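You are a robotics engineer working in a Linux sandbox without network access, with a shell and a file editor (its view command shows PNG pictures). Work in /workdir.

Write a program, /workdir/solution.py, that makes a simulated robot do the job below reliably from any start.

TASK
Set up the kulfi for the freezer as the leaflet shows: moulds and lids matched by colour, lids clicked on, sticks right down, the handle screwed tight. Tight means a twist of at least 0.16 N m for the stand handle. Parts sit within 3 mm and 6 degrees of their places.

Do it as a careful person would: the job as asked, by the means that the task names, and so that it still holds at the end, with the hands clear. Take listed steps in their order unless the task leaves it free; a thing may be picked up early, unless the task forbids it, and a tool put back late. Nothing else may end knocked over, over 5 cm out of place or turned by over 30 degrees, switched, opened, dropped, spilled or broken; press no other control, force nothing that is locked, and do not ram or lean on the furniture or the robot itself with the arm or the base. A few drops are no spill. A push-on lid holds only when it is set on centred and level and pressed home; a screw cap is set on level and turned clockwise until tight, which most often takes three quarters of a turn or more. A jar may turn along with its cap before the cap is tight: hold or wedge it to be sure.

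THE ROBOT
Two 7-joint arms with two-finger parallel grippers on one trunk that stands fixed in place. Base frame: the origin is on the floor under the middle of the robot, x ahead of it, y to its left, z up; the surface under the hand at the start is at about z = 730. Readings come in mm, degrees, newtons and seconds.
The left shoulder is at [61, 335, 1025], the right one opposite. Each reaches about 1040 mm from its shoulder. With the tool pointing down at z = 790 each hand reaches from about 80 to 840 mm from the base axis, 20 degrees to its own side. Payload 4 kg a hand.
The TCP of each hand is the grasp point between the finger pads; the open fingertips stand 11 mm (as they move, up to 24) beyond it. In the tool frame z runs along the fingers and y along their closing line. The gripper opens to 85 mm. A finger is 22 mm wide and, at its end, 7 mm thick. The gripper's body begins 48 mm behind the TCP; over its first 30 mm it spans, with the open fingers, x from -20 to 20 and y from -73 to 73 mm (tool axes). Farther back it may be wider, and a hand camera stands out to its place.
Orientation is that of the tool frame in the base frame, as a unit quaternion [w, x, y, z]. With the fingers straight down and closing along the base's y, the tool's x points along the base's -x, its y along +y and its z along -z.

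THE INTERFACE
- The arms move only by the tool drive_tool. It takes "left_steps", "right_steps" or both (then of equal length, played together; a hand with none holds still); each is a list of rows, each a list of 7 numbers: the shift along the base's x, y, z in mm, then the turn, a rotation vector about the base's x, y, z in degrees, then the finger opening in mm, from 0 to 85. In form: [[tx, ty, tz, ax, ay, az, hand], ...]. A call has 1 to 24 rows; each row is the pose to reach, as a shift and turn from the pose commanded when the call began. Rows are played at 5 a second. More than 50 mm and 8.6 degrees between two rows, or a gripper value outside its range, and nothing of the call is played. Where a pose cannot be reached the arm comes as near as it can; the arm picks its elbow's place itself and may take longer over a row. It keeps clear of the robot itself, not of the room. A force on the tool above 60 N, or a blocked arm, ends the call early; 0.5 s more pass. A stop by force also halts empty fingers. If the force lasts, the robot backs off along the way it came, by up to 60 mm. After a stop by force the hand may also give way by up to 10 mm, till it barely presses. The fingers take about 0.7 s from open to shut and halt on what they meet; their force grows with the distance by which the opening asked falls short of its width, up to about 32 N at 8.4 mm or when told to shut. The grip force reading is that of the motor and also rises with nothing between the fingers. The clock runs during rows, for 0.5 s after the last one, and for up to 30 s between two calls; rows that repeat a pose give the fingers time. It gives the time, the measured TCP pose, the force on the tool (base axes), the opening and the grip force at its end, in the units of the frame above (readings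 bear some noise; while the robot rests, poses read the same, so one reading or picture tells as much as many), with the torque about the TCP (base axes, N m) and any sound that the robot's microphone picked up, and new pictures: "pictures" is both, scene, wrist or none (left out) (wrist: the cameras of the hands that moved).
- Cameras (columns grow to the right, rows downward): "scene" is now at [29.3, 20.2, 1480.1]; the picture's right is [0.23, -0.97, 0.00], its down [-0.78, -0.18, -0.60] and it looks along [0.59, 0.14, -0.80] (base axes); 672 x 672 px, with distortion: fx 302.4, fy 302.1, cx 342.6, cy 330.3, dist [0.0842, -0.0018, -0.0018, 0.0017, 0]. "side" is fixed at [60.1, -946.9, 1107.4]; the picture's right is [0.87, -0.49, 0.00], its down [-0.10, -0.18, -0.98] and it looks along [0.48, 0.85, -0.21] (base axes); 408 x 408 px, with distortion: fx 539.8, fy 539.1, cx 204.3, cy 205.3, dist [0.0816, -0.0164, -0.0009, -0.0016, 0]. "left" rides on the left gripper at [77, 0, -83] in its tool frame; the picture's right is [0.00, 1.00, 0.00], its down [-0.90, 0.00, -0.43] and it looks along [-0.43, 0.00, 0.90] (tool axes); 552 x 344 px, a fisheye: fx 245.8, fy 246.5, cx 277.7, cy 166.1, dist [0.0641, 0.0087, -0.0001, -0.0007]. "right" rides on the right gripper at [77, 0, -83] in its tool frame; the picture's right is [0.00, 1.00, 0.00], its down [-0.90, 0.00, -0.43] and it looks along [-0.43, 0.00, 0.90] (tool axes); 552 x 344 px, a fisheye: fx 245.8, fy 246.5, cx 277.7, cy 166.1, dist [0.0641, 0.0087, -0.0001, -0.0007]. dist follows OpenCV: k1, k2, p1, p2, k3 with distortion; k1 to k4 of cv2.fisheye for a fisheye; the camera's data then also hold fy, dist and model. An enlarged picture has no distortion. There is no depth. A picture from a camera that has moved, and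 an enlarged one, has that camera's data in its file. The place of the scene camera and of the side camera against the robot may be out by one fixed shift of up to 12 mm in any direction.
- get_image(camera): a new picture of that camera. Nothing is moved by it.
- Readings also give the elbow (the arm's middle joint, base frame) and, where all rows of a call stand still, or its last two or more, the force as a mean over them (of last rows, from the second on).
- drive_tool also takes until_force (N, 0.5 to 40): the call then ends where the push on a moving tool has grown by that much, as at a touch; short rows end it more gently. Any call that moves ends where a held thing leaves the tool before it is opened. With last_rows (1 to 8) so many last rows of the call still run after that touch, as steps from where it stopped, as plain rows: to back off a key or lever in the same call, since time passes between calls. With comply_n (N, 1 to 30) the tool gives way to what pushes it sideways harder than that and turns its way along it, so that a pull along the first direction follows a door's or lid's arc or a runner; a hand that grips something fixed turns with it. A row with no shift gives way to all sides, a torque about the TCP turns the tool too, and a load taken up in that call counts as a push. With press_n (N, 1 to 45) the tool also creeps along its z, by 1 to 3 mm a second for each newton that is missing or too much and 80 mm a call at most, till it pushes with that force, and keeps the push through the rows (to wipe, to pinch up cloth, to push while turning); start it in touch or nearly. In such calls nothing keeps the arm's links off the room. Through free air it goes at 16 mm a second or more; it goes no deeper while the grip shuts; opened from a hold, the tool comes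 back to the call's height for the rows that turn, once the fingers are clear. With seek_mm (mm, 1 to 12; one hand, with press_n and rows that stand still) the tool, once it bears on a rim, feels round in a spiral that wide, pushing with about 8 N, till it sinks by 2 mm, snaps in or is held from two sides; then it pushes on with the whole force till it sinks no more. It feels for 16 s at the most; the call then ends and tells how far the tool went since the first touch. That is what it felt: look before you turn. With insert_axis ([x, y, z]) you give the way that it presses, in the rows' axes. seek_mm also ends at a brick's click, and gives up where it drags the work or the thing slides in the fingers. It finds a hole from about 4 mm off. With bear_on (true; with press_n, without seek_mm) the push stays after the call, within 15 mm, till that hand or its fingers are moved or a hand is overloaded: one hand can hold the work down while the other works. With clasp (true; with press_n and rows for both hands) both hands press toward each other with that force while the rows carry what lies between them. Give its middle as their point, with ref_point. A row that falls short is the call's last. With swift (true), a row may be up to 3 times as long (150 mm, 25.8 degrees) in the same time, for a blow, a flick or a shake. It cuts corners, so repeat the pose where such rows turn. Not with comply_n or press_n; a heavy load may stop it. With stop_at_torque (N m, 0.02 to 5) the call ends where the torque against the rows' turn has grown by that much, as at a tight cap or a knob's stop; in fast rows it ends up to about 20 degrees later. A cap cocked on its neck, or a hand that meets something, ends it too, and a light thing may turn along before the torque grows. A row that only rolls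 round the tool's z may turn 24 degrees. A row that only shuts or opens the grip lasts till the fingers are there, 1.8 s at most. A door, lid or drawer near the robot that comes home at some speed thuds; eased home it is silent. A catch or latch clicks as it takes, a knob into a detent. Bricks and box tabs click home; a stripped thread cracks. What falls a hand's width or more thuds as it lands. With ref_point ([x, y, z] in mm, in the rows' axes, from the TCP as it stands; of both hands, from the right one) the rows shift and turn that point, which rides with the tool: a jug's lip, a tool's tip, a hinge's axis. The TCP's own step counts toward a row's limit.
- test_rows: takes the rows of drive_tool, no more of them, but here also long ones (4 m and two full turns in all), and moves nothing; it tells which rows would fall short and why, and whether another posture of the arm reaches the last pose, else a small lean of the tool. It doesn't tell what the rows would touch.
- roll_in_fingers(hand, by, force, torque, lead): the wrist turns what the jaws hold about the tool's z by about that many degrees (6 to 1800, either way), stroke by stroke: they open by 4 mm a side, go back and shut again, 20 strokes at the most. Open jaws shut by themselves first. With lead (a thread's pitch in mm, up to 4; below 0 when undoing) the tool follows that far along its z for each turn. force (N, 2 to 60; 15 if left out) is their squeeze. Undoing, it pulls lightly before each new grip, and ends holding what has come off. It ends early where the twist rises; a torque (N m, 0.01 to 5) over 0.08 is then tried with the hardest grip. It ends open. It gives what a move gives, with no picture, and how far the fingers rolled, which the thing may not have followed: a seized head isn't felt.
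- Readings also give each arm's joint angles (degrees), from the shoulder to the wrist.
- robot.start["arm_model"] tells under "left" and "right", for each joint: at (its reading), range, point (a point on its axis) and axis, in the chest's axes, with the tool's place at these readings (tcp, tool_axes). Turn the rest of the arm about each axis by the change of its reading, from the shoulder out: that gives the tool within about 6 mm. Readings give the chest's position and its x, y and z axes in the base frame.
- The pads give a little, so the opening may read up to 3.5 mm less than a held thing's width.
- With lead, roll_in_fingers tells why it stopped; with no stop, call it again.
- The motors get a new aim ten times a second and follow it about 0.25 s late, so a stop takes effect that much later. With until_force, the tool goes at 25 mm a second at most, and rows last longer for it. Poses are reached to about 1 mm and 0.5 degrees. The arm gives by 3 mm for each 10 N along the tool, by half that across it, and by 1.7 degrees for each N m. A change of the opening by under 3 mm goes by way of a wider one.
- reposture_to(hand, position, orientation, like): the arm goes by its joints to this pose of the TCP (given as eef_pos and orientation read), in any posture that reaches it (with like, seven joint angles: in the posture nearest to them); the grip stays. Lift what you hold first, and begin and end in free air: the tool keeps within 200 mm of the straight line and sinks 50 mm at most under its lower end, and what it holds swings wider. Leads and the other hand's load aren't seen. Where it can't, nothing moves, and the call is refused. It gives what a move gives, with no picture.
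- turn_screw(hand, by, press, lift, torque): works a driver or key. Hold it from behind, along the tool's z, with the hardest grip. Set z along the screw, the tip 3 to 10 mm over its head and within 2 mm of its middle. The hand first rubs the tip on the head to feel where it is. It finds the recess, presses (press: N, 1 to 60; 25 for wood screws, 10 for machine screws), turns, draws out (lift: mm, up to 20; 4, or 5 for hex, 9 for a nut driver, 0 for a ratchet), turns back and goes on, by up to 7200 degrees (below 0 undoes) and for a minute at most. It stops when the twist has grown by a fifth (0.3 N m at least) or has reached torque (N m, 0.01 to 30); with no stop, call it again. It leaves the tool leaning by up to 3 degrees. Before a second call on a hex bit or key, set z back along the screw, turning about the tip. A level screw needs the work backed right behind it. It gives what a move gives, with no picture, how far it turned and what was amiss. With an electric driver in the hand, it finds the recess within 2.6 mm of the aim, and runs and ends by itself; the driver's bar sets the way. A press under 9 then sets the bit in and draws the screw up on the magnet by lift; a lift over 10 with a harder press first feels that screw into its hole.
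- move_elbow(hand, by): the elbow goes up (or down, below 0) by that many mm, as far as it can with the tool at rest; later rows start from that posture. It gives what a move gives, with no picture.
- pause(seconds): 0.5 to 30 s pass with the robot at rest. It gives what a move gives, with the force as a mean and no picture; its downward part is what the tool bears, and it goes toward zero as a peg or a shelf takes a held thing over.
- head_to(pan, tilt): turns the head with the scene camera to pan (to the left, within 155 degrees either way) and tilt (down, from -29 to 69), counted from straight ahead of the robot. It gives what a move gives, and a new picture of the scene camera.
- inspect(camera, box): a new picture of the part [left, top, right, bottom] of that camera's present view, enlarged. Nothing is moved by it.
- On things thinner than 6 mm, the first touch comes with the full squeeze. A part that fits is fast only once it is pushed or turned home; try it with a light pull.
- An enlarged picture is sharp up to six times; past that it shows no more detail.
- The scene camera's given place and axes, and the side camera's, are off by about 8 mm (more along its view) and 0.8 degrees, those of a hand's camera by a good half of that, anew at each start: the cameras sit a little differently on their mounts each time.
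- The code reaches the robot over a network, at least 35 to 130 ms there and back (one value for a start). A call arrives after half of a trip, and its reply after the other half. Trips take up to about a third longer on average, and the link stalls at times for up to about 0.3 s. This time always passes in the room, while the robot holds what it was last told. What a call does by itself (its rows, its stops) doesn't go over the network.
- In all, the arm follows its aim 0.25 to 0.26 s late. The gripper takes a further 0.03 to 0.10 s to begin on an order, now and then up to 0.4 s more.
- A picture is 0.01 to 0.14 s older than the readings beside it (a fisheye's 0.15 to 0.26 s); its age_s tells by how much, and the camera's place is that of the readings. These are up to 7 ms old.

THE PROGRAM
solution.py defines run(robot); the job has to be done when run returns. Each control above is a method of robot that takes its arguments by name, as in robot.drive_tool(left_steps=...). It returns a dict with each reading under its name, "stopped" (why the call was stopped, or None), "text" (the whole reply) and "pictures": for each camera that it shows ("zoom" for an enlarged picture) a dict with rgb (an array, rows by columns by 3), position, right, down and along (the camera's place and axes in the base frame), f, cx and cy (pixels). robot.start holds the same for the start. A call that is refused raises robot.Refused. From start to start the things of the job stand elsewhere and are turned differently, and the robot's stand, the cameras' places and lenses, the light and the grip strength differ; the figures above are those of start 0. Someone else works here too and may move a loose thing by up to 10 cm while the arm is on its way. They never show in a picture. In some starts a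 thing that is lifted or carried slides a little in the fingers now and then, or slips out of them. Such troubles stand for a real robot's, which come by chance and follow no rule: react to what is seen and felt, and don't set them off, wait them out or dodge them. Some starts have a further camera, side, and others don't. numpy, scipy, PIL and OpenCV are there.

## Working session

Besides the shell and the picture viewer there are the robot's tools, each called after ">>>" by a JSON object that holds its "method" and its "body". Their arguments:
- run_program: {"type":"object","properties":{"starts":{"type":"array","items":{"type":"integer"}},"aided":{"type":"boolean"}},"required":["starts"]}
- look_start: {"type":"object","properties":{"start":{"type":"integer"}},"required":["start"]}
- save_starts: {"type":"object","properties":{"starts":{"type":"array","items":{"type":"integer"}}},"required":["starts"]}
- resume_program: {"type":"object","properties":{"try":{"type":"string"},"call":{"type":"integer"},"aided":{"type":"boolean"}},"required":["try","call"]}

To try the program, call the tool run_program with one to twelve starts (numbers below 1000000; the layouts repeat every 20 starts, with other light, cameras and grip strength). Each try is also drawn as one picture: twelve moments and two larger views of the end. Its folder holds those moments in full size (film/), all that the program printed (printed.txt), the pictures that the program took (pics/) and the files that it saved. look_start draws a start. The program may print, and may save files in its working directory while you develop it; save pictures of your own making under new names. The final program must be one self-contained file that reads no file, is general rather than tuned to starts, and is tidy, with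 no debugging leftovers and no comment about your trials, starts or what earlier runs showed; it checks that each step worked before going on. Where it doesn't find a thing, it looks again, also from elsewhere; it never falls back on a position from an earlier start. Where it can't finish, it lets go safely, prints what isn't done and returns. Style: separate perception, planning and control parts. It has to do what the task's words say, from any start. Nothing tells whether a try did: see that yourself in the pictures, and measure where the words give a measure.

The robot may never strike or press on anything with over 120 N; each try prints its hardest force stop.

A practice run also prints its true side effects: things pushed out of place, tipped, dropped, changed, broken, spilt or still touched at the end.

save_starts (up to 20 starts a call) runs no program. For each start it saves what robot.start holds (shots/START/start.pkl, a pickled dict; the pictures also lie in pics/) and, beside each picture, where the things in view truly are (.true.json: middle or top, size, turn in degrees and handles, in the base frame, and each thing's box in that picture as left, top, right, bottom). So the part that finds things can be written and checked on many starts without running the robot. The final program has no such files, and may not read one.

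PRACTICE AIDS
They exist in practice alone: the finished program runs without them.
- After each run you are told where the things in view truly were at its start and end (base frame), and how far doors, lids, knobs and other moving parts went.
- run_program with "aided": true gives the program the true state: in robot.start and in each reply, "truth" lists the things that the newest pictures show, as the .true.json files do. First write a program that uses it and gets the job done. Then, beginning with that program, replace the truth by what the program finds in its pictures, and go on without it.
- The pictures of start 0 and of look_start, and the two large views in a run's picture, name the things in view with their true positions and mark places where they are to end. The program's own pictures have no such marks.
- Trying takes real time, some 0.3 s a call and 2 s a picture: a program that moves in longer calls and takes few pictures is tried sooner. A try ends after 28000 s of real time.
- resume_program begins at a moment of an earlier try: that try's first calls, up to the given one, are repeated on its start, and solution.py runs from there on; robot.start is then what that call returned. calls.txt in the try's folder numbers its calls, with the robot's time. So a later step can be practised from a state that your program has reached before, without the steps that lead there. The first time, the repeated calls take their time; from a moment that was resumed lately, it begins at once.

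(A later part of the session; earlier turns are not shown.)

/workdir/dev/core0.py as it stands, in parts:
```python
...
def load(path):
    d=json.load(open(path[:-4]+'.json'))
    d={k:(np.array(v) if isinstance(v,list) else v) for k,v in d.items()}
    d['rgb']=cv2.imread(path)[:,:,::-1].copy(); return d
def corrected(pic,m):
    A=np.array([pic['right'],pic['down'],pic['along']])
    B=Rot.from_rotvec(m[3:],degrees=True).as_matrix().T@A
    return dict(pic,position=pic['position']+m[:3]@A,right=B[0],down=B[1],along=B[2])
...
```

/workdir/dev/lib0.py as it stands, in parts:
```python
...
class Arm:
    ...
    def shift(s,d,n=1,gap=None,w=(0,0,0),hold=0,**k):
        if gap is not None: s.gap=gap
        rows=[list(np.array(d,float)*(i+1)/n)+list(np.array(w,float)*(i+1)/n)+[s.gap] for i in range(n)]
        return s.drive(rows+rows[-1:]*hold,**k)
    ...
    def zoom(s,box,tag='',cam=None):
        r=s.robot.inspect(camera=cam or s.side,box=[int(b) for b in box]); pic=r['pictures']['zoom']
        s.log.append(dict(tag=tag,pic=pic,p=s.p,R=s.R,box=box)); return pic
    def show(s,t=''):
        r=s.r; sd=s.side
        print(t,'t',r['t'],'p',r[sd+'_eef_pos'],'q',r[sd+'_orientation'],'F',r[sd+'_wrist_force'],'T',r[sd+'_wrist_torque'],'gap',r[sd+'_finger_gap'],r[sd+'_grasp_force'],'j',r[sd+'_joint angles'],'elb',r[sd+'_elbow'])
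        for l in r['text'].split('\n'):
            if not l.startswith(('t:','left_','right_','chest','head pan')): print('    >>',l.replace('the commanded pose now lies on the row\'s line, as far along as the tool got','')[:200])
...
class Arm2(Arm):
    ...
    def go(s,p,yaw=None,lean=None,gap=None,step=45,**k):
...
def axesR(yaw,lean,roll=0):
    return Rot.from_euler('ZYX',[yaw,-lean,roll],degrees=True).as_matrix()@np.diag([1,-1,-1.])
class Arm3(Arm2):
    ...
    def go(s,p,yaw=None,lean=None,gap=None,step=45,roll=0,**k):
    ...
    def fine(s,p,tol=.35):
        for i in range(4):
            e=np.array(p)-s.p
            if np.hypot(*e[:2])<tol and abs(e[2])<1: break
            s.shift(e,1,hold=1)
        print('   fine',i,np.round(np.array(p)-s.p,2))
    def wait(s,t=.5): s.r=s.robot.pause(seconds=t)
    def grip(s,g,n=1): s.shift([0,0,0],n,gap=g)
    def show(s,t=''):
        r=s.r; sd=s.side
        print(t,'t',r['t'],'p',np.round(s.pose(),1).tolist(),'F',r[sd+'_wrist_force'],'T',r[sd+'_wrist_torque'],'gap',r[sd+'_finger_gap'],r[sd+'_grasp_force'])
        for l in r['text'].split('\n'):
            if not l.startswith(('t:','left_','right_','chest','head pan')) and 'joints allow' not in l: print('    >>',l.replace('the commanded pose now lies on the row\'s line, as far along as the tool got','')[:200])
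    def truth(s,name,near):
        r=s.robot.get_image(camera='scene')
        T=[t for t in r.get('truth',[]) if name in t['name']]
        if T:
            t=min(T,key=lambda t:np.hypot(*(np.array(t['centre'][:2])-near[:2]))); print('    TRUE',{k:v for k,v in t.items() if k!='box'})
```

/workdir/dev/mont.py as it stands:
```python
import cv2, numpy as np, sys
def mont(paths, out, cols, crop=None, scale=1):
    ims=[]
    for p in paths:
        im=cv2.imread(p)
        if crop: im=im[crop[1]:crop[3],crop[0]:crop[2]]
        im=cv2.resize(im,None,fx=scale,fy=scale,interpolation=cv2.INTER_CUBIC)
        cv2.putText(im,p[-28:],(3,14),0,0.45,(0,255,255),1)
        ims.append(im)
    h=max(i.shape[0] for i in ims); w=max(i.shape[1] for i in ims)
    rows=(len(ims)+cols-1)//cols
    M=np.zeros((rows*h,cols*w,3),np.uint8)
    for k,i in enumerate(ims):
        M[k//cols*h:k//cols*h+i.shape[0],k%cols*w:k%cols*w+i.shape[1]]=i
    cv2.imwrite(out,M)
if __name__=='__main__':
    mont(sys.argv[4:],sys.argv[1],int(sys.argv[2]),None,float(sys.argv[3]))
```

```bash
cd /workdir; cat > solution.py <<'EOF'
import sys; sys.path.insert(0,'/workdir/dev')
from lib0 import *
def run(robot):
    L=Arm3(robot,'left')
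    ring=lambda k:np.array([720.5+63*np.cos(np.radians(8.6+60*k)),145.2+63*np.sin(np.radians(8.6+60*k))])
    L.go([500,220,980],-15,15,gap=60)
    h=axesR(-15,15)[:,2]
    def tcp(p,ahead): return np.array(p)-ahead*h
    g=tcp([650,290,823-10],8)
    L.go(g+[0,0,120]); L.go(g+[0,0,35]); L.go(g,step=15)
    L.grip(0); off=np.array([650,290,735])-L.p; L.go(g+[0,0,120])
    t=np.r_[ring(1),735]-off
    L.go(t+[0,0,120]); L.go(t+[0,0,65]); L.shift([0,0,-75],15,until_force=4)
    L.grip(58); L.go(L.p+[0,0,100])
    g=np.array([673.6,-85.5,730+1.5+2.9])-21.1*h
    L.go(g+[0,0,170],-15,15,gap=62); L.go(g+[0,0,30]); L.fine(g+[0,0,30]); L.shift([0,0,-30],3,hold=1)
    L.grip(0); off=np.array([673.6,-85.5,730])-L.p
    L.go(g+[0,0,170])
    t=np.r_[ring(1),823]-off
    L.go(t+[0,0,80]); L.go(t+[0,0,8]); L.fine(t+[0,0,8])
    L.shift([0,0,-25],10,until_force=3); L.show('touch'); print(L.p+off)
    for f in (5,10,15,20):
        L.shift([0,0,0],6,press_n=f,insert_axis=[0,0,-1]); L.show('press %d'%f); print(L.p+off)
    L.truth('orange mould lid',L.p)
    L.shift([0,0,30],6,hold=2); L.show('pull'); L.truth('orange kulfi',L.p); L.truth('orange mould lid',L.p)
    L.shift([0,0,-30],10,until_force=3); L.show('down')
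    L.grip(60); L.go(L.p+[0,0,100])
EOF
```

```text
(no output)
```

>>> {"method": "run_program", "body": {"starts": [0], "aided": true}}

```text
start 0: the program ran to its end; ended at 59 s after 39 calls; force stops 0; side effects: none; picture: runs/011_start0/film.png
truly, at the start (base frame, mm): kulfi stand middle [721.0, 145.0, 764.0], turned 9.0 degrees; green kulfi mould middle [772.0, 306.0, 774.0], turned -155.0 degrees; kulfi stick middle [542.0, -19.0, 798.0], turned -84.0 degrees; orange kulfi mould middle [522.0, 311.0, 774.0], turned 8.0 degrees; kulfi stick middle [546.0, -55.0, 798.0], turned -84.0 degrees; pink kulfi mould middle [603.0, 582.0, 774.0], turned 21.0 degrees; kulfi stick middle [549.0, -91.0, 798.0], turned -84.0 degrees; green kulfi mould middle [560.0, 368.0, 779.0], turned -90.0 degrees; kulfi stick middle [553.0, -127.0, 798.0], turned -84.0 degrees; orange kulfi mould middle [650.0, 290.0, 779.0], turned -90.0 degrees; kulfi stick middle [556.0, -162.0, 798.0], turned -84.0 degrees; pink kulfi mould middle [794.0, 434.0, 774.0], turned -21.0 degrees; kulfi stick middle [560.0, -198.0, 798.0], turned -84.0 degrees; green mould lid middle [646.0, -167.0, 739.0], turned -171.0 degrees; orange mould lid middle [674.0, -86.0, 739.0], turned 165.0 degrees; pink mould lid middle [776.0, -11.0, 739.0], turned -37.0 degrees
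truly, at the end (base frame, mm): kulfi stand middle [721.0, 145.0, 764.0], turned 8.0 degrees; green kulfi mould middle [772.0, 306.0, 774.0], turned -155.0 degrees; kulfi stick middle [542.0, -19.0, 798.0], turned -84.0 degrees; orange kulfi mould middle [522.0, 311.0, 774.0], turned 8.0 degrees; kulfi stick middle [546.0, -55.0, 798.0], turned -84.0 degrees; pink kulfi mould middle [603.0, 582.0, 774.0], turned 21.0 degrees; kulfi stick middle [549.0, -91.0, 798.0], turned -84.0 degrees; green kulfi mould middle [560.0, 368.0, 779.0], turned -90.0 degrees; kulfi stick middle [553.0, -127.0, 798.0], turned -84.0 degrees; orange kulfi mould middle [744.0, 203.0, 779.0], turned -89.0 degrees; kulfi stick middle [556.0, -162.0, 798.0], turned -84.0 degrees; pink kulfi mould middle [794.0, 434.0, 774.0], turned -21.0 degrees; kulfi stick middle [560.0, -198.0, 798.0], turned -84.0 degrees; green mould lid middle [646.0, -167.0, 739.0], turned -171.0 degrees; orange mould lid middle [744.0, 203.0, 823.0], turned 165.0 degrees; pink mould lid middle [776.0, -11.0, 739.0], turned -37.0 degrees
   fine 3 [0.03 0.41 0.08]
   fine 3 [ 0.39 -0.84  0.7 ]
touch t 44.3 p [738.2, 204.8, 848.1, -14.8, 15.0, -0.1] F [-0.4, -0.5, 1.1] T [0.01, 0.01, 0.02] gap 48.0 31.7
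    >> stopped in row 6 (left hand): the force on the tool changed by as much as was asked; 
[744.3 204.  823. ]
press 5 t 46.2 p [738.2, 204.8, 847.9, -15.0, 15.2, 0.1] F [-0.6, -0.4, 5.2] T [0.05, -0.01, -0.02] gap 48.0 31.6
[744.3 204.  822.8]
press 10 t 48.0 p [738.5, 204.7, 847.7, -14.9, 15.4, 0.3] F [-2.5, 1.5, 10.1] T [0.19, -0.04, 0.07] gap 48.0 32.0
[744.6 203.9 822.6]
press 15 t 49.8 p [739.0, 205.3, 837.7, -14.8, 15.6, 0.1] F [-2.8, 1.8, 13.9] T [-0.03, 0.0, 0.05] gap 48.0 32.0
    >> heard: snap
[745.1 204.5 812.6]
press 20 t 51.6 p [739.3, 205.2, 837.6, -14.8, 15.8, -0.1] F [-5.5, 2.6, 20.2] T [-0.03, -0.02, 0.01] gap 48.0 31.5
[745.4 204.4 812.5]
    TRUE {'name': 'orange mould lid', 'centre': [746.0, 203.0, 823.0], 'size': [48.0, 48.0, 19.0], 'yaw': 166.0, 'tilt': 1, 'foot_top_z': [813.0, 832.0]}
pull t 53.9 p [737.5, 204.7, 850.8, -14.9, 14.9, -0.1] F [0.8, -0.6, -0.6] T [-0.03, -0.02, -0.01] gap 48.0 31.9
    TRUE {'name': 'orange kulfi mould', 'centre': [744.0, 203.0, 792.0], 'size': [41.0, 41.0, 88.0], 'yaw': -89.0, 'tilt': 0, 'foot_top_z': [748.0, 836.0]}
    TRUE {'name': 'orange mould lid', 'centre': [744.0, 203.0, 836.0], 'size': [48.0, 48.0, 19.0], 'yaw': 165.0, 'tilt': 0, 'foot_top_z': [826.0, 845.0]}
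down t 56.1 p [737.8, 205.0, 837.8, -14.9, 15.0, -0.1] F [0.8, -0.7, -0.2] T [0.01, 0.01, -0.01] gap 48.0 32.2
    >> stopped in row 7 (left hand): the force on the tool changed by as much as was asked;
```

```bash
cd /workdir; python3 dev/mont.py dev/v/a.png 3 0.9 runs/008_start0/pics/*_zoom.png; ls runs/008_start0/pics/*zoom.png
```

```text
runs/008_start0/pics/111_zoom.png
runs/008_start0/pics/114_zoom.png
runs/008_start0/pics/128_zoom.png
```

View /workdir/dev/v/a.png

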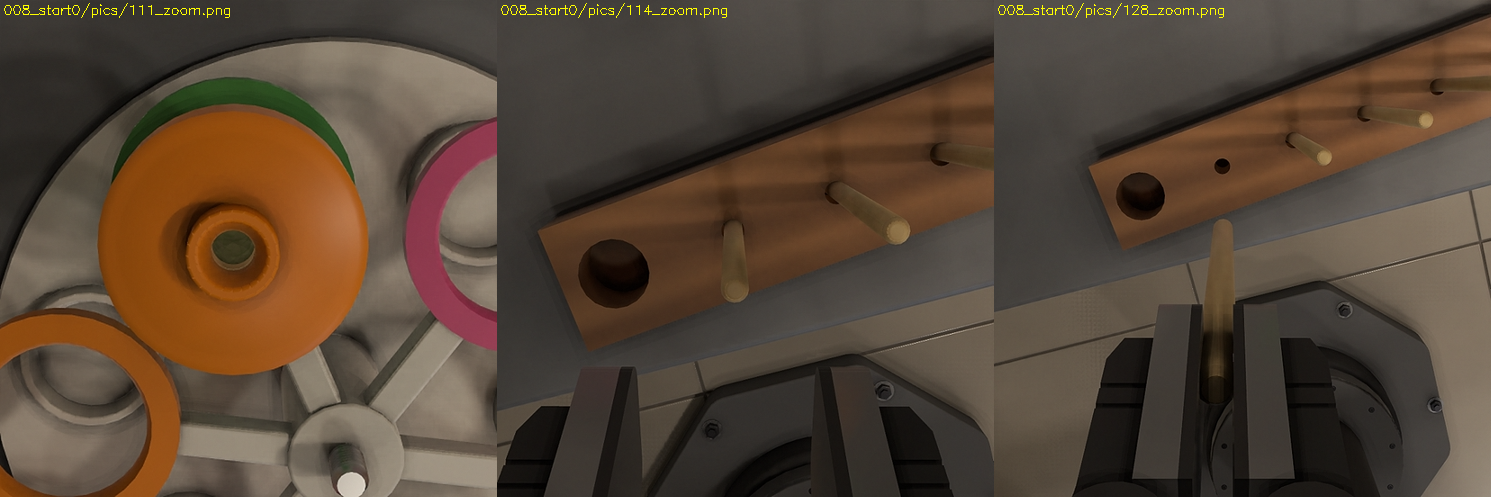

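```bash
cd /workdir; cat > dev/t1.py <<'EOF'
import sys,pickle; sys.path.insert(0,'/workdir/dev')
from core0 import *
np.set_printoptions(suppress=True,precision=2)
M=np.array([1.5,-1.7,12.2,-0.5,0.55,-0.15])
log=pickle.load(open('/workdir/runs/008_start0/log.pkl','rb')); e=log[-1]; q=corrected(e['pic'],M)
def hit(q,uv,z):
    d=(uv[0]-q['cx'])/q['f']*q['right']+(uv[1]-q['cy'])/q['f']*q['down']+q['along']; return q['position']+d*(z-q['position'][2])/d[2]
print(e['p'],'tip',hit(q,(229/.9,228/.9),887)-e['p'],'top',hit(q,(222/.9,380/.9),1009)-e['p'])
s=load('/workdir/shots/0/pics/000_scene.png')
def hit2(q,uv,z):
    K=np.array([[q['f'],0,q['cx']],[0,q['fy'],q['cy']],[0,0,1]]); u=cv2.undistortPoints(np.array([[uv]],float),K,q['dist'])[0,0]
    d=u[0]*q['right']+u[1]*q['down']+q['along']; return q['position']+d*(z-q['position'][2])/d[2]
for uv in [(238,215),(165,315),(486,381),(484,249),(423,277)]: print(uv,hit2(s,uv,730))
EOF
python3 dev/t1.py; tail -1 runs/011_start0/calls.txt
```

```text
[ 536.8  -17.6 1015.1] tip [   1.73   -1.24 -128.1 ] top [ 8.2  -2.32 -6.1 ]
(238, 215) [1073.29  722.8   730.  ]
(165, 315) [509.51 708.22 730.  ]
(486, 381) [ 501.55 -266.57  730.  ]
(484, 249) [1076.99 -280.23  730.  ]
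(423, 277) [876.02 -72.19 730.  ]
39 58.5 s drive_tool
```

```bash
cd /workdir; cat > solution.py <<'EOF'
import sys; sys.path.insert(0,'/workdir/dev')
from lib0 import *
def run(robot):
    L=Arm3(robot,'left'); L.gap=24
    h=axesR(-15,15)[:,2]
    g=np.array([542,-19,860-16])-22*h
    L.go([700,150,980],-15,15); L.go(g+[0,0,100]); L.go(g+[0,0,25]); L.fine(g+[0,0,25]); L.shift([0,0,-25],3,hold=1)
    L.grip(0); L.go(g+[0,0,30],step=10); L.go(g+[0,0,150]); L.truth('stick',L.p)
    tip=axesR(-15,15).T@np.array([1.73,-1.24,-128.1])
    t=np.array([744,203.6,832])-axesR(-15,18)@tip
    L.go(t+[0,0,50],-15,18); L.go(t+[0,0,5]); L.fine(t+[0,0,5]); L.truth('stick',L.p)
    for i in range(12):
        L.shift([0,0,-10],3,hold=2,until_force=8); L.show('in'); 
        if L.r['stopped']: break
    L.truth('stick',L.p)
    L.shift([0,0,0],6,press_n=10,insert_axis=[0,0,-1]); L.show('press'); L.truth('stick',L.p)
    L.shift([0,0,8],2)
    L.grip(24); L.go(L.p+[0,0,80]); L.truth('stick',L.p)
    H=np.array([570.2,166.4,730+118])
    L.go(H+[0,0,100],-15,0,gap=50); L.go(H+[0,0,25]); L.fine(H+[0,0,25]); L.shift([0,0,-25],3,hold=1)
    L.grip(0); L.show('handle'); off=np.array([570.2,166.4,730])-L.p
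    L.go(H+[0,0,150]); L.wait(); L.zoom([200,80,360,300])
    t=np.array([720.7,145.2,798])-off
    L.go(t+[0,0,80]); L.go(t+[0,0,6]); L.fine(t+[0,0,6]); L.wait(); L.zoom([200,80,360,300])
    L.shift([0,0,-25],10,until_force=3); L.show('touch'); print(L.p+off)
    L.shift([0,0,0],6,press_n=6); L.show('press'); print(L.p+off)
EOF
```

```text
(no output)
```

>>> {"method": "resume_program", "body": {"try": "runs/011_start0", "call": 39, "aided": true}}

```text
start 0: the program ran to its end; ended at 123 s after 53 calls; force stops 0; side effects: kulfi handle is still touched; picture: runs/012_start0/film.png
truly, at the start (base frame, mm): kulfi stand middle [721.0, 145.0, 764.0], turned 9.0 degrees; green kulfi mould middle [772.0, 306.0, 774.0], turned -155.0 degrees; kulfi stick middle [542.0, -19.0, 798.0], turned -84.0 degrees; orange kulfi mould middle [522.0, 311.0, 774.0], turned 8.0 degrees; kulfi stick middle [546.0, -55.0, 798.0], turned -84.0 degrees; pink kulfi mould middle [603.0, 582.0, 774.0], turned 21.0 degrees; kulfi stick middle [549.0, -91.0, 798.0], turned -84.0 degrees; green kulfi mould middle [560.0, 368.0, 779.0], turned -90.0 degrees; kulfi stick middle [553.0, -127.0, 798.0], turned -84.0 degrees; orange kulfi mould middle [650.0, 290.0, 779.0], turned -90.0 degrees; kulfi stick middle [556.0, -162.0, 798.0], turned -84.0 degrees; pink kulfi mould middle [794.0, 434.0, 774.0], turned -21.0 degrees; kulfi stick middle [560.0, -198.0, 798.0], turned -84.0 degrees; green mould lid middle [646.0, -167.0, 739.0], turned -171.0 degrees; orange mould lid middle [674.0, -86.0, 739.0], turned 165.0 degrees; pink mould lid middle [776.0, -11.0, 739.0], turned -37.0 degrees
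truly, at the end (base frame, mm): kulfi stand middle [721.0, 145.0, 764.0], turned 8.0 degrees; green kulfi mould middle [772.0, 306.0, 774.0], turned -155.0 degrees; kulfi stick middle [744.0, 203.0, 822.0], turned -87.0 degrees; orange kulfi mould middle [522.0, 311.0, 774.0], turned 8.0 degrees; kulfi stick middle [546.0, -56.0, 798.0], turned -84.0 degrees; pink kulfi mould middle [603.0, 582.0, 774.0], turned 21.0 degrees; kulfi stick middle [549.0, -92.0, 798.0], turned -84.0 degrees; green kulfi mould middle [560.0, 368.0, 779.0], turned -90.0 degrees; kulfi stick middle [553.0, -128.0, 798.0], turned -84.0 degrees; orange kulfi mould middle [744.0, 203.0, 779.0], turned -90.0 degrees; kulfi stick middle [556.0, -163.0, 798.0], turned -84.0 degrees; pink kulfi mould middle [794.0, 434.0, 774.0], turned -21.0 degrees; kulfi stick middle [560.0, -199.0, 798.0], turned -84.0 degrees; green mould lid middle [646.0, -167.0, 739.0], turned -171.0 degrees; orange mould lid middle [744.0, 203.0, 823.0], turned 165.0 degrees; pink mould lid middle [776.0, -11.0, 739.0], turned -37.0 degrees
   fine 3 [0.2  0.57 0.25]
    TRUE {'name': 'kulfi stick', 'centre': [542.0, -20.0, 949.0], 'size': [6.0, 6.0, 125.0], 'yaw': -85.0, 'tilt': 2, 'foot_top_z': [886.0, 1012.0]}
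   fine 1 [0.1  0.07 0.02]
    TRUE {'name': 'kulfi stick', 'centre': [745.0, 204.0, 898.0], 'size': [6.0, 6.0, 125.0], 'yaw': -85.0, 'tilt': 1, 'foot_top_z': [836.0, 961.0]}
in t 80.2 p [735.2, 206.6, 954.2, -15.1, 18.0, 0.1] F [-0.4, 0.1, 0.5] T [-0.02, 0.03, -0.02] gap 5.8 30.9
in t 81.8 p [735.2, 207.5, 943.7, -15.0, 18.0, 0.1] F [-0.6, -0.6, -0.3] T [-0.01, 0.01, 0.02] gap 5.8 30.2
in t 83.4 p [734.9, 207.3, 934.5, -15.1, 18.0, 0.1] F [-1.0, -0.5, -0.3] T [0.01, 0.02, -0.03] gap 5.8 29.8
in t 85.0 p [735.2, 206.7, 924.6, -15.1, 18.0, 0.1] F [0.1, 0.1, -0.7] T [-0.01, 0.01, -0.02] gap 5.8 30.2
in t 86.7 p [735.3, 206.7, 914.2, -15.1, 18.0, 0.1] F [0.7, -0.1, -0.1] T [-0.04, -0.02, 0.02] gap 5.8 30.1
in t 88.2 p [735.3, 207.2, 904.1, -15.1, 18.0, 0.1] F [-0.6, 0.0, -0.8] T [0.0, 0.03, 0.0] gap 5.8 30.3
in t 89.8 p [735.5, 207.0, 894.7, -15.1, 18.0, 0.1] F [0.3, 0.5, -0.4] T [-0.01, 0.0, 0.01] gap 5.8 30.4
in t 91.5 p [735.9, 206.7, 889.0, -15.1, 18.2, -0.0] F [-0.9, -0.4, 5.3] T [0.0, 0.08, -0.01] gap 5.8 29.6
in t 92.8 p [737.9, 206.1, 888.8, -15.1, 18.9, -0.0] F [-0.5, -0.7, 0.2] T [0.02, 0.02, 0.0] gap 5.8 30.0
    >> stopped in row 4 (left hand): the force on the tool changed by as much as was asked; 
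    TRUE {'name': 'kulfi stick', 'centre': [746.0, 204.0, 823.0], 'size': [6.0, 6.0, 125.0], 'yaw': -85.0, 'tilt': 1, 'foot_top_z': [760.0, 885.0]}
press t 94.8 p [739.0, 206.0, 888.7, -15.0, 19.5, 0.0] F [-1.0, 0.2, 10.5] T [-0.06, 0.05, -0.01] gap 5.8 30.4
    TRUE {'name': 'kulfi stick', 'centre': [747.0, 204.0, 822.0], 'size': [6.0, 6.0, 125.0], 'yaw': -86.0, 'tilt': 2, 'foot_top_z': [760.0, 885.0]}
    TRUE {'name': 'kulfi stick', 'centre': [744.0, 204.0, 822.0], 'size': [6.0, 6.0, 125.0], 'yaw': -87.0, 'tilt': 0, 'foot_top_z': [760.0, 885.0]}
   fine 3 [-0.9 -0.9  0.2]
handle t 107.7 p [571.0, 166.3, 848.5, -14.9, -0.3, -0.0] F [0.9, -0.2, 0.3] T [0.02, 0.0, 0.0] gap 30.6 31.7
   fine 3 [0.5 0.1 0.4]
touch t 121.3 p [721.2, 144.6, 908.6, -15.2, 0.0, -0.1] F [1.3, 1.0, 2.1] T [0.12, 0.06, -0.03] gap 30.6 32.2
    >> stopped in row 7 (left hand): the force on the tool changed by as much as was asked; 
[720.4 144.7 790.1]
press t 123.1 p [721.3, 144.5, 908.5, -15.2, 0.0, -0.1] F [0.7, 0.8, 5.7] T [0.15, 0.2, -0.05] gap 30.6 31.7
[720.5 144.6 790. ]
```

```bash
cd /workdir; cut -c1-170 runs/012_start0/printed.txt | head -24; tail -1 runs/012_start0/calls.txt; python3 dev/mont.py dev/v/a.png 3 0.8 runs/012_start0/pics/*_zoom.png
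```

```text
   fine 3 [0.2  0.57 0.25]
    TRUE {'name': 'kulfi stick', 'centre': [542.0, -20.0, 949.0], 'size': [6.0, 6.0, 125.0], 'yaw': -85.0, 'tilt': 2, 'foot_top_z': [886.0, 1012.0]}
   fine 1 [0.1  0.07 0.02]
    TRUE {'name': 'kulfi stick', 'centre': [745.0, 204.0, 898.0], 'size': [6.0, 6.0, 125.0], 'yaw': -85.0, 'tilt': 1, 'foot_top_z': [836.0, 961.0]}
in t 80.2 p [735.2, 206.6, 954.2, -15.1, 18.0, 0.1] F [-0.4, 0.1, 0.5] T [-0.02, 0.03, -0.02] gap 5.8 30.9
in t 81.8 p [735.2, 207.5, 943.7, -15.0, 18.0, 0.1] F [-0.6, -0.6, -0.3] T [-0.01, 0.01, 0.02] gap 5.8 30.2
in t 83.4 p [734.9, 207.3, 934.5, -15.1, 18.0, 0.1] F [-1.0, -0.5, -0.3] T [0.01, 0.02, -0.03] gap 5.8 29.8
in t 85.0 p [735.2, 206.7, 924.6, -15.1, 18.0, 0.1] F [0.1, 0.1, -0.7] T [-0.01, 0.01, -0.02] gap 5.8 30.2
in t 86.7 p [735.3, 206.7, 914.2, -15.1, 18.0, 0.1] F [0.7, -0.1, -0.1] T [-0.04, -0.02, 0.02] gap 5.8 30.1
in t 88.2 p [735.3, 207.2, 904.1, -15.1, 18.0, 0.1] F [-0.6, 0.0, -0.8] T [0.0, 0.03, 0.0] gap 5.8 30.3
in t 89.8 p [735.5, 207.0, 894.7, -15.1, 18.0, 0.1] F [0.3, 0.5, -0.4] T [-0.01, 0.0, 0.01] gap 5.8 30.4
in t 91.5 p [735.9, 206.7, 889.0, -15.1, 18.2, -0.0] F [-0.9, -0.4, 5.3] T [0.0, 0.08, -0.01] gap 5.8 29.6
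in t 92.8 p [737.9, 206.1, 888.8, -15.1, 18.9, -0.0] F [-0.5, -0.7, 0.2] T [0.02, 0.02, 0.0] gap 5.8 30.0
    >> stopped in row 4 (left hand): the force on the tool changed by as much as was asked; 
    TRUE {'name': 'kulfi stick', 'centre': [746.0, 204.0, 823.0], 'size': [6.0, 6.0, 125.0], 'yaw': -85.0, 'tilt': 1, 'foot_top_z': [760.0, 885.0]}
press t 94.8 p [739.0, 206.0, 888.7, -15.0, 19.5, 0.0] F [-1.0, 0.2, 10.5] T [-0.06, 0.05, -0.01] gap 5.8 30.4
    TRUE {'name': 'kulfi stick', 'centre': [747.0, 204.0, 822.0], 'size': [6.0, 6.0, 125.0], 'yaw': -86.0, 'tilt': 2, 'foot_top_z': [760.0, 885.0]}
    TRUE {'name': 'kulfi stick', 'centre': [744.0, 204.0, 822.0], 'size': [6.0, 6.0, 125.0], 'yaw': -87.0, 'tilt': 0, 'foot_top_z': [760.0, 885.0]}
   fine 3 [-0.9 -0.9  0.2]
handle t 107.7 p [571.0, 166.3, 848.5, -14.9, -0.3, -0.0] F [0.9, -0.2, 0.3] T [0.02, 0.0, 0.0] gap 30.6 31.7
   fine 3 [0.5 0.1 0.4]
touch t 121.3 p [721.2, 144.6, 908.6, -15.2, 0.0, -0.1] F [1.3, 1.0, 2.1] T [0.12, 0.06, -0.03] gap 30.6 32.2
    >> stopped in row 7 (left hand): the force on the tool changed by as much as was asked; 
[720.4 144.7 790.1]
92 123.1 s drive_tool
```

View /workdir/dev/v/a.png

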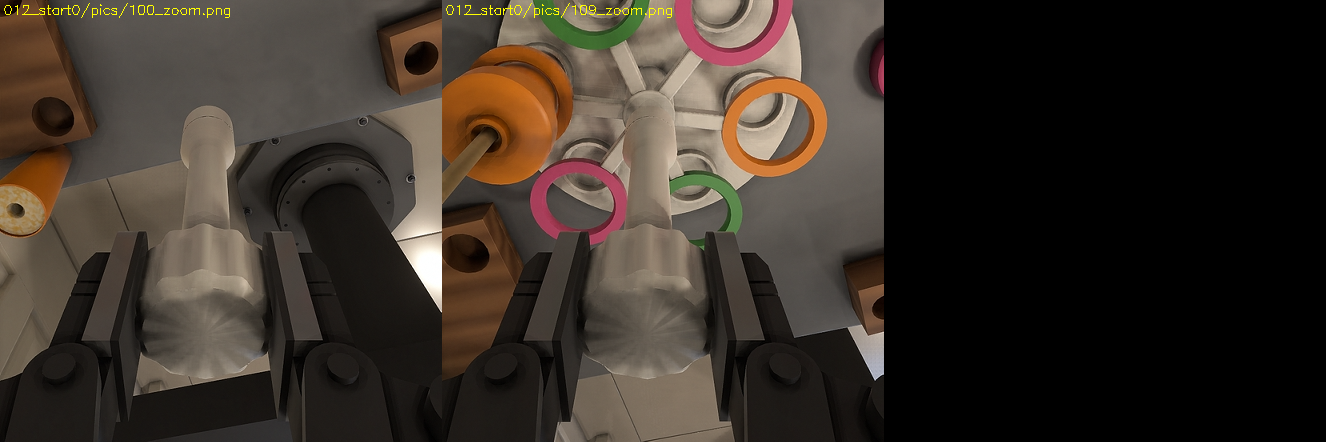

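```bash
cd /workdir; cat > solution.py <<'EOF'
import sys; sys.path.insert(0,'/workdir/dev')
from lib0 import *
def run(robot):
    L=Arm3(robot,'left'); L.gap=0
    for k in range(3):
        L.r=robot.roll_in_fingers(hand='left',by=270,force=30,torque=0.25,lead=1.25); L.show('roll'); L.truth('stand',L.p)
        L.wait(); L.zoom([200,80,360,300])
    L.grip(0); L.shift([0,0,15],5,hold=2); L.show('pull'); L.truth('stand',L.p); L.shift([0,0,-25],5,until_force=3); L.grip(50); L.shift([0,0,60],2)
EOF
```

```text
(no output)
```

>>> {"method": "resume_program", "body": {"try": "runs/012_start0", "call": 92, "aided": true}}

```text
start 0: the program ran to its end; ended at 209 s after 18 calls; force stops 0; side effects: none; picture: runs/013_start0/film.png
truly, at the start (base frame, mm): kulfi stand middle [721.0, 145.0, 764.0], turned 9.0 degrees; green kulfi mould middle [772.0, 306.0, 774.0], turned -155.0 degrees; kulfi stick middle [542.0, -19.0, 798.0], turned -84.0 degrees; orange kulfi mould middle [522.0, 311.0, 774.0], turned 8.0 degrees; kulfi stick middle [546.0, -55.0, 798.0], turned -84.0 degrees; pink kulfi mould middle [603.0, 582.0, 774.0], turned 21.0 degrees; kulfi stick middle [549.0, -91.0, 798.0], turned -84.0 degrees; green kulfi mould middle [560.0, 368.0, 779.0], turned -90.0 degrees; kulfi stick middle [553.0, -127.0, 798.0], turned -84.0 degrees; orange kulfi mould middle [650.0, 290.0, 779.0], turned -90.0 degrees; kulfi stick middle [556.0, -162.0, 798.0], turned -84.0 degrees; pink kulfi mould middle [794.0, 434.0, 774.0], turned -21.0 degrees; kulfi stick middle [560.0, -198.0, 798.0], turned -84.0 degrees; green mould lid middle [646.0, -167.0, 739.0], turned -171.0 degrees; orange mould lid middle [674.0, -86.0, 739.0], turned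 165.0 degrees; pink mould lid middle [776.0, -11.0, 739.0], turned -37.0 degrees
truly, at the end (base frame, mm): kulfi stand middle [719.0, 146.0, 764.0], turned 3.0 degrees; green kulfi mould middle [772.0, 306.0, 774.0], turned -155.0 degrees; kulfi stick middle [747.0, 202.0, 822.0], turned -92.0 degrees; orange kulfi mould middle [522.0, 311.0, 774.0], turned 8.0 degrees; kulfi stick middle [546.0, -56.0, 798.0], turned -84.0 degrees; pink kulfi mould middle [603.0, 582.0, 774.0], turned 21.0 degrees; kulfi stick middle [549.0, -92.0, 798.0], turned -84.0 degrees; green kulfi mould middle [560.0, 368.0, 779.0], turned -90.0 degrees; kulfi stick middle [553.0, -128.0, 798.0], turned -84.0 degrees; orange kulfi mould middle [747.0, 202.0, 779.0], turned -95.0 degrees; kulfi stick middle [556.0, -163.0, 798.0], turned -84.0 degrees; pink kulfi mould middle [794.0, 434.0, 774.0], turned -21.0 degrees; kulfi stick middle [560.0, -199.0, 798.0], turned -84.0 degrees; green mould lid middle [646.0, -167.0, 739.0], turned -171.0 degrees; orange mould lid middle [747.0, 202.0, 823.0], turned 160.0 degrees; pink mould lid middle [776.0, -11.0, 739.0], turned -37.0 degrees
roll t 144.6 p [721.3, 146.1, 908.1, -105.2, 0.1, -0.2] F [-0.5, 0.7, 0.3] T [0.01, 0.04, 0.07] gap 45.5 0.0
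    >> fingers rolled: 270.0
    >> strokes: 3
    TRUE {'name': 'kulfi stand', 'centre': [721.0, 145.0, 764.0], 'size': [180.0, 180.0, 68.0], 'yaw': 5.0, 'tilt': 0, 'foot_top_z': [730.0, 798.0]}
roll t 177.3 p [720.2, 145.2, 907.8, -15.2, -0.1, -0.4] F [0.4, -0.3, -0.3] T [0.01, 0.03, 0.0] gap 45.5 0.1
    >> fingers rolled: 270.0
    >> strokes: 3
    TRUE {'name': 'kulfi stand', 'centre': [719.0, 145.0, 764.0], 'size': [180.0, 180.0, 68.0], 'yaw': 4.0, 'tilt': 0, 'foot_top_z': [730.0, 798.0]}
roll t 200.4 p [718.9, 145.8, 908.3, -105.3, 0.2, -0.5] F [-0.3, -0.3, -0.1] T [-0.01, -0.01, 0.04] gap 45.5 0.0
    >> fingers rolled: 270.0
    >> strokes: 3
    TRUE {'name': 'kulfi stand', 'centre': [718.0, 146.0, 764.0], 'size': [180.0, 180.0, 68.0], 'yaw': 3.0, 'tilt': 0, 'foot_top_z': [730.0, 798.0]}
pull t 205.0 p [719.0, 145.9, 922.2, -105.3, 0.3, -0.5] F [0.5, 0.4, -4.0] T [-0.08, 0.03, -0.01] gap 30.5 31.5
    TRUE {'name': 'kulfi stand', 'centre': [719.0, 145.0, 778.0], 'size': [180.0, 180.0, 68.0], 'yaw': 3.0, 'tilt': 0, 'foot_top_z': [744.0, 813.0]}
```

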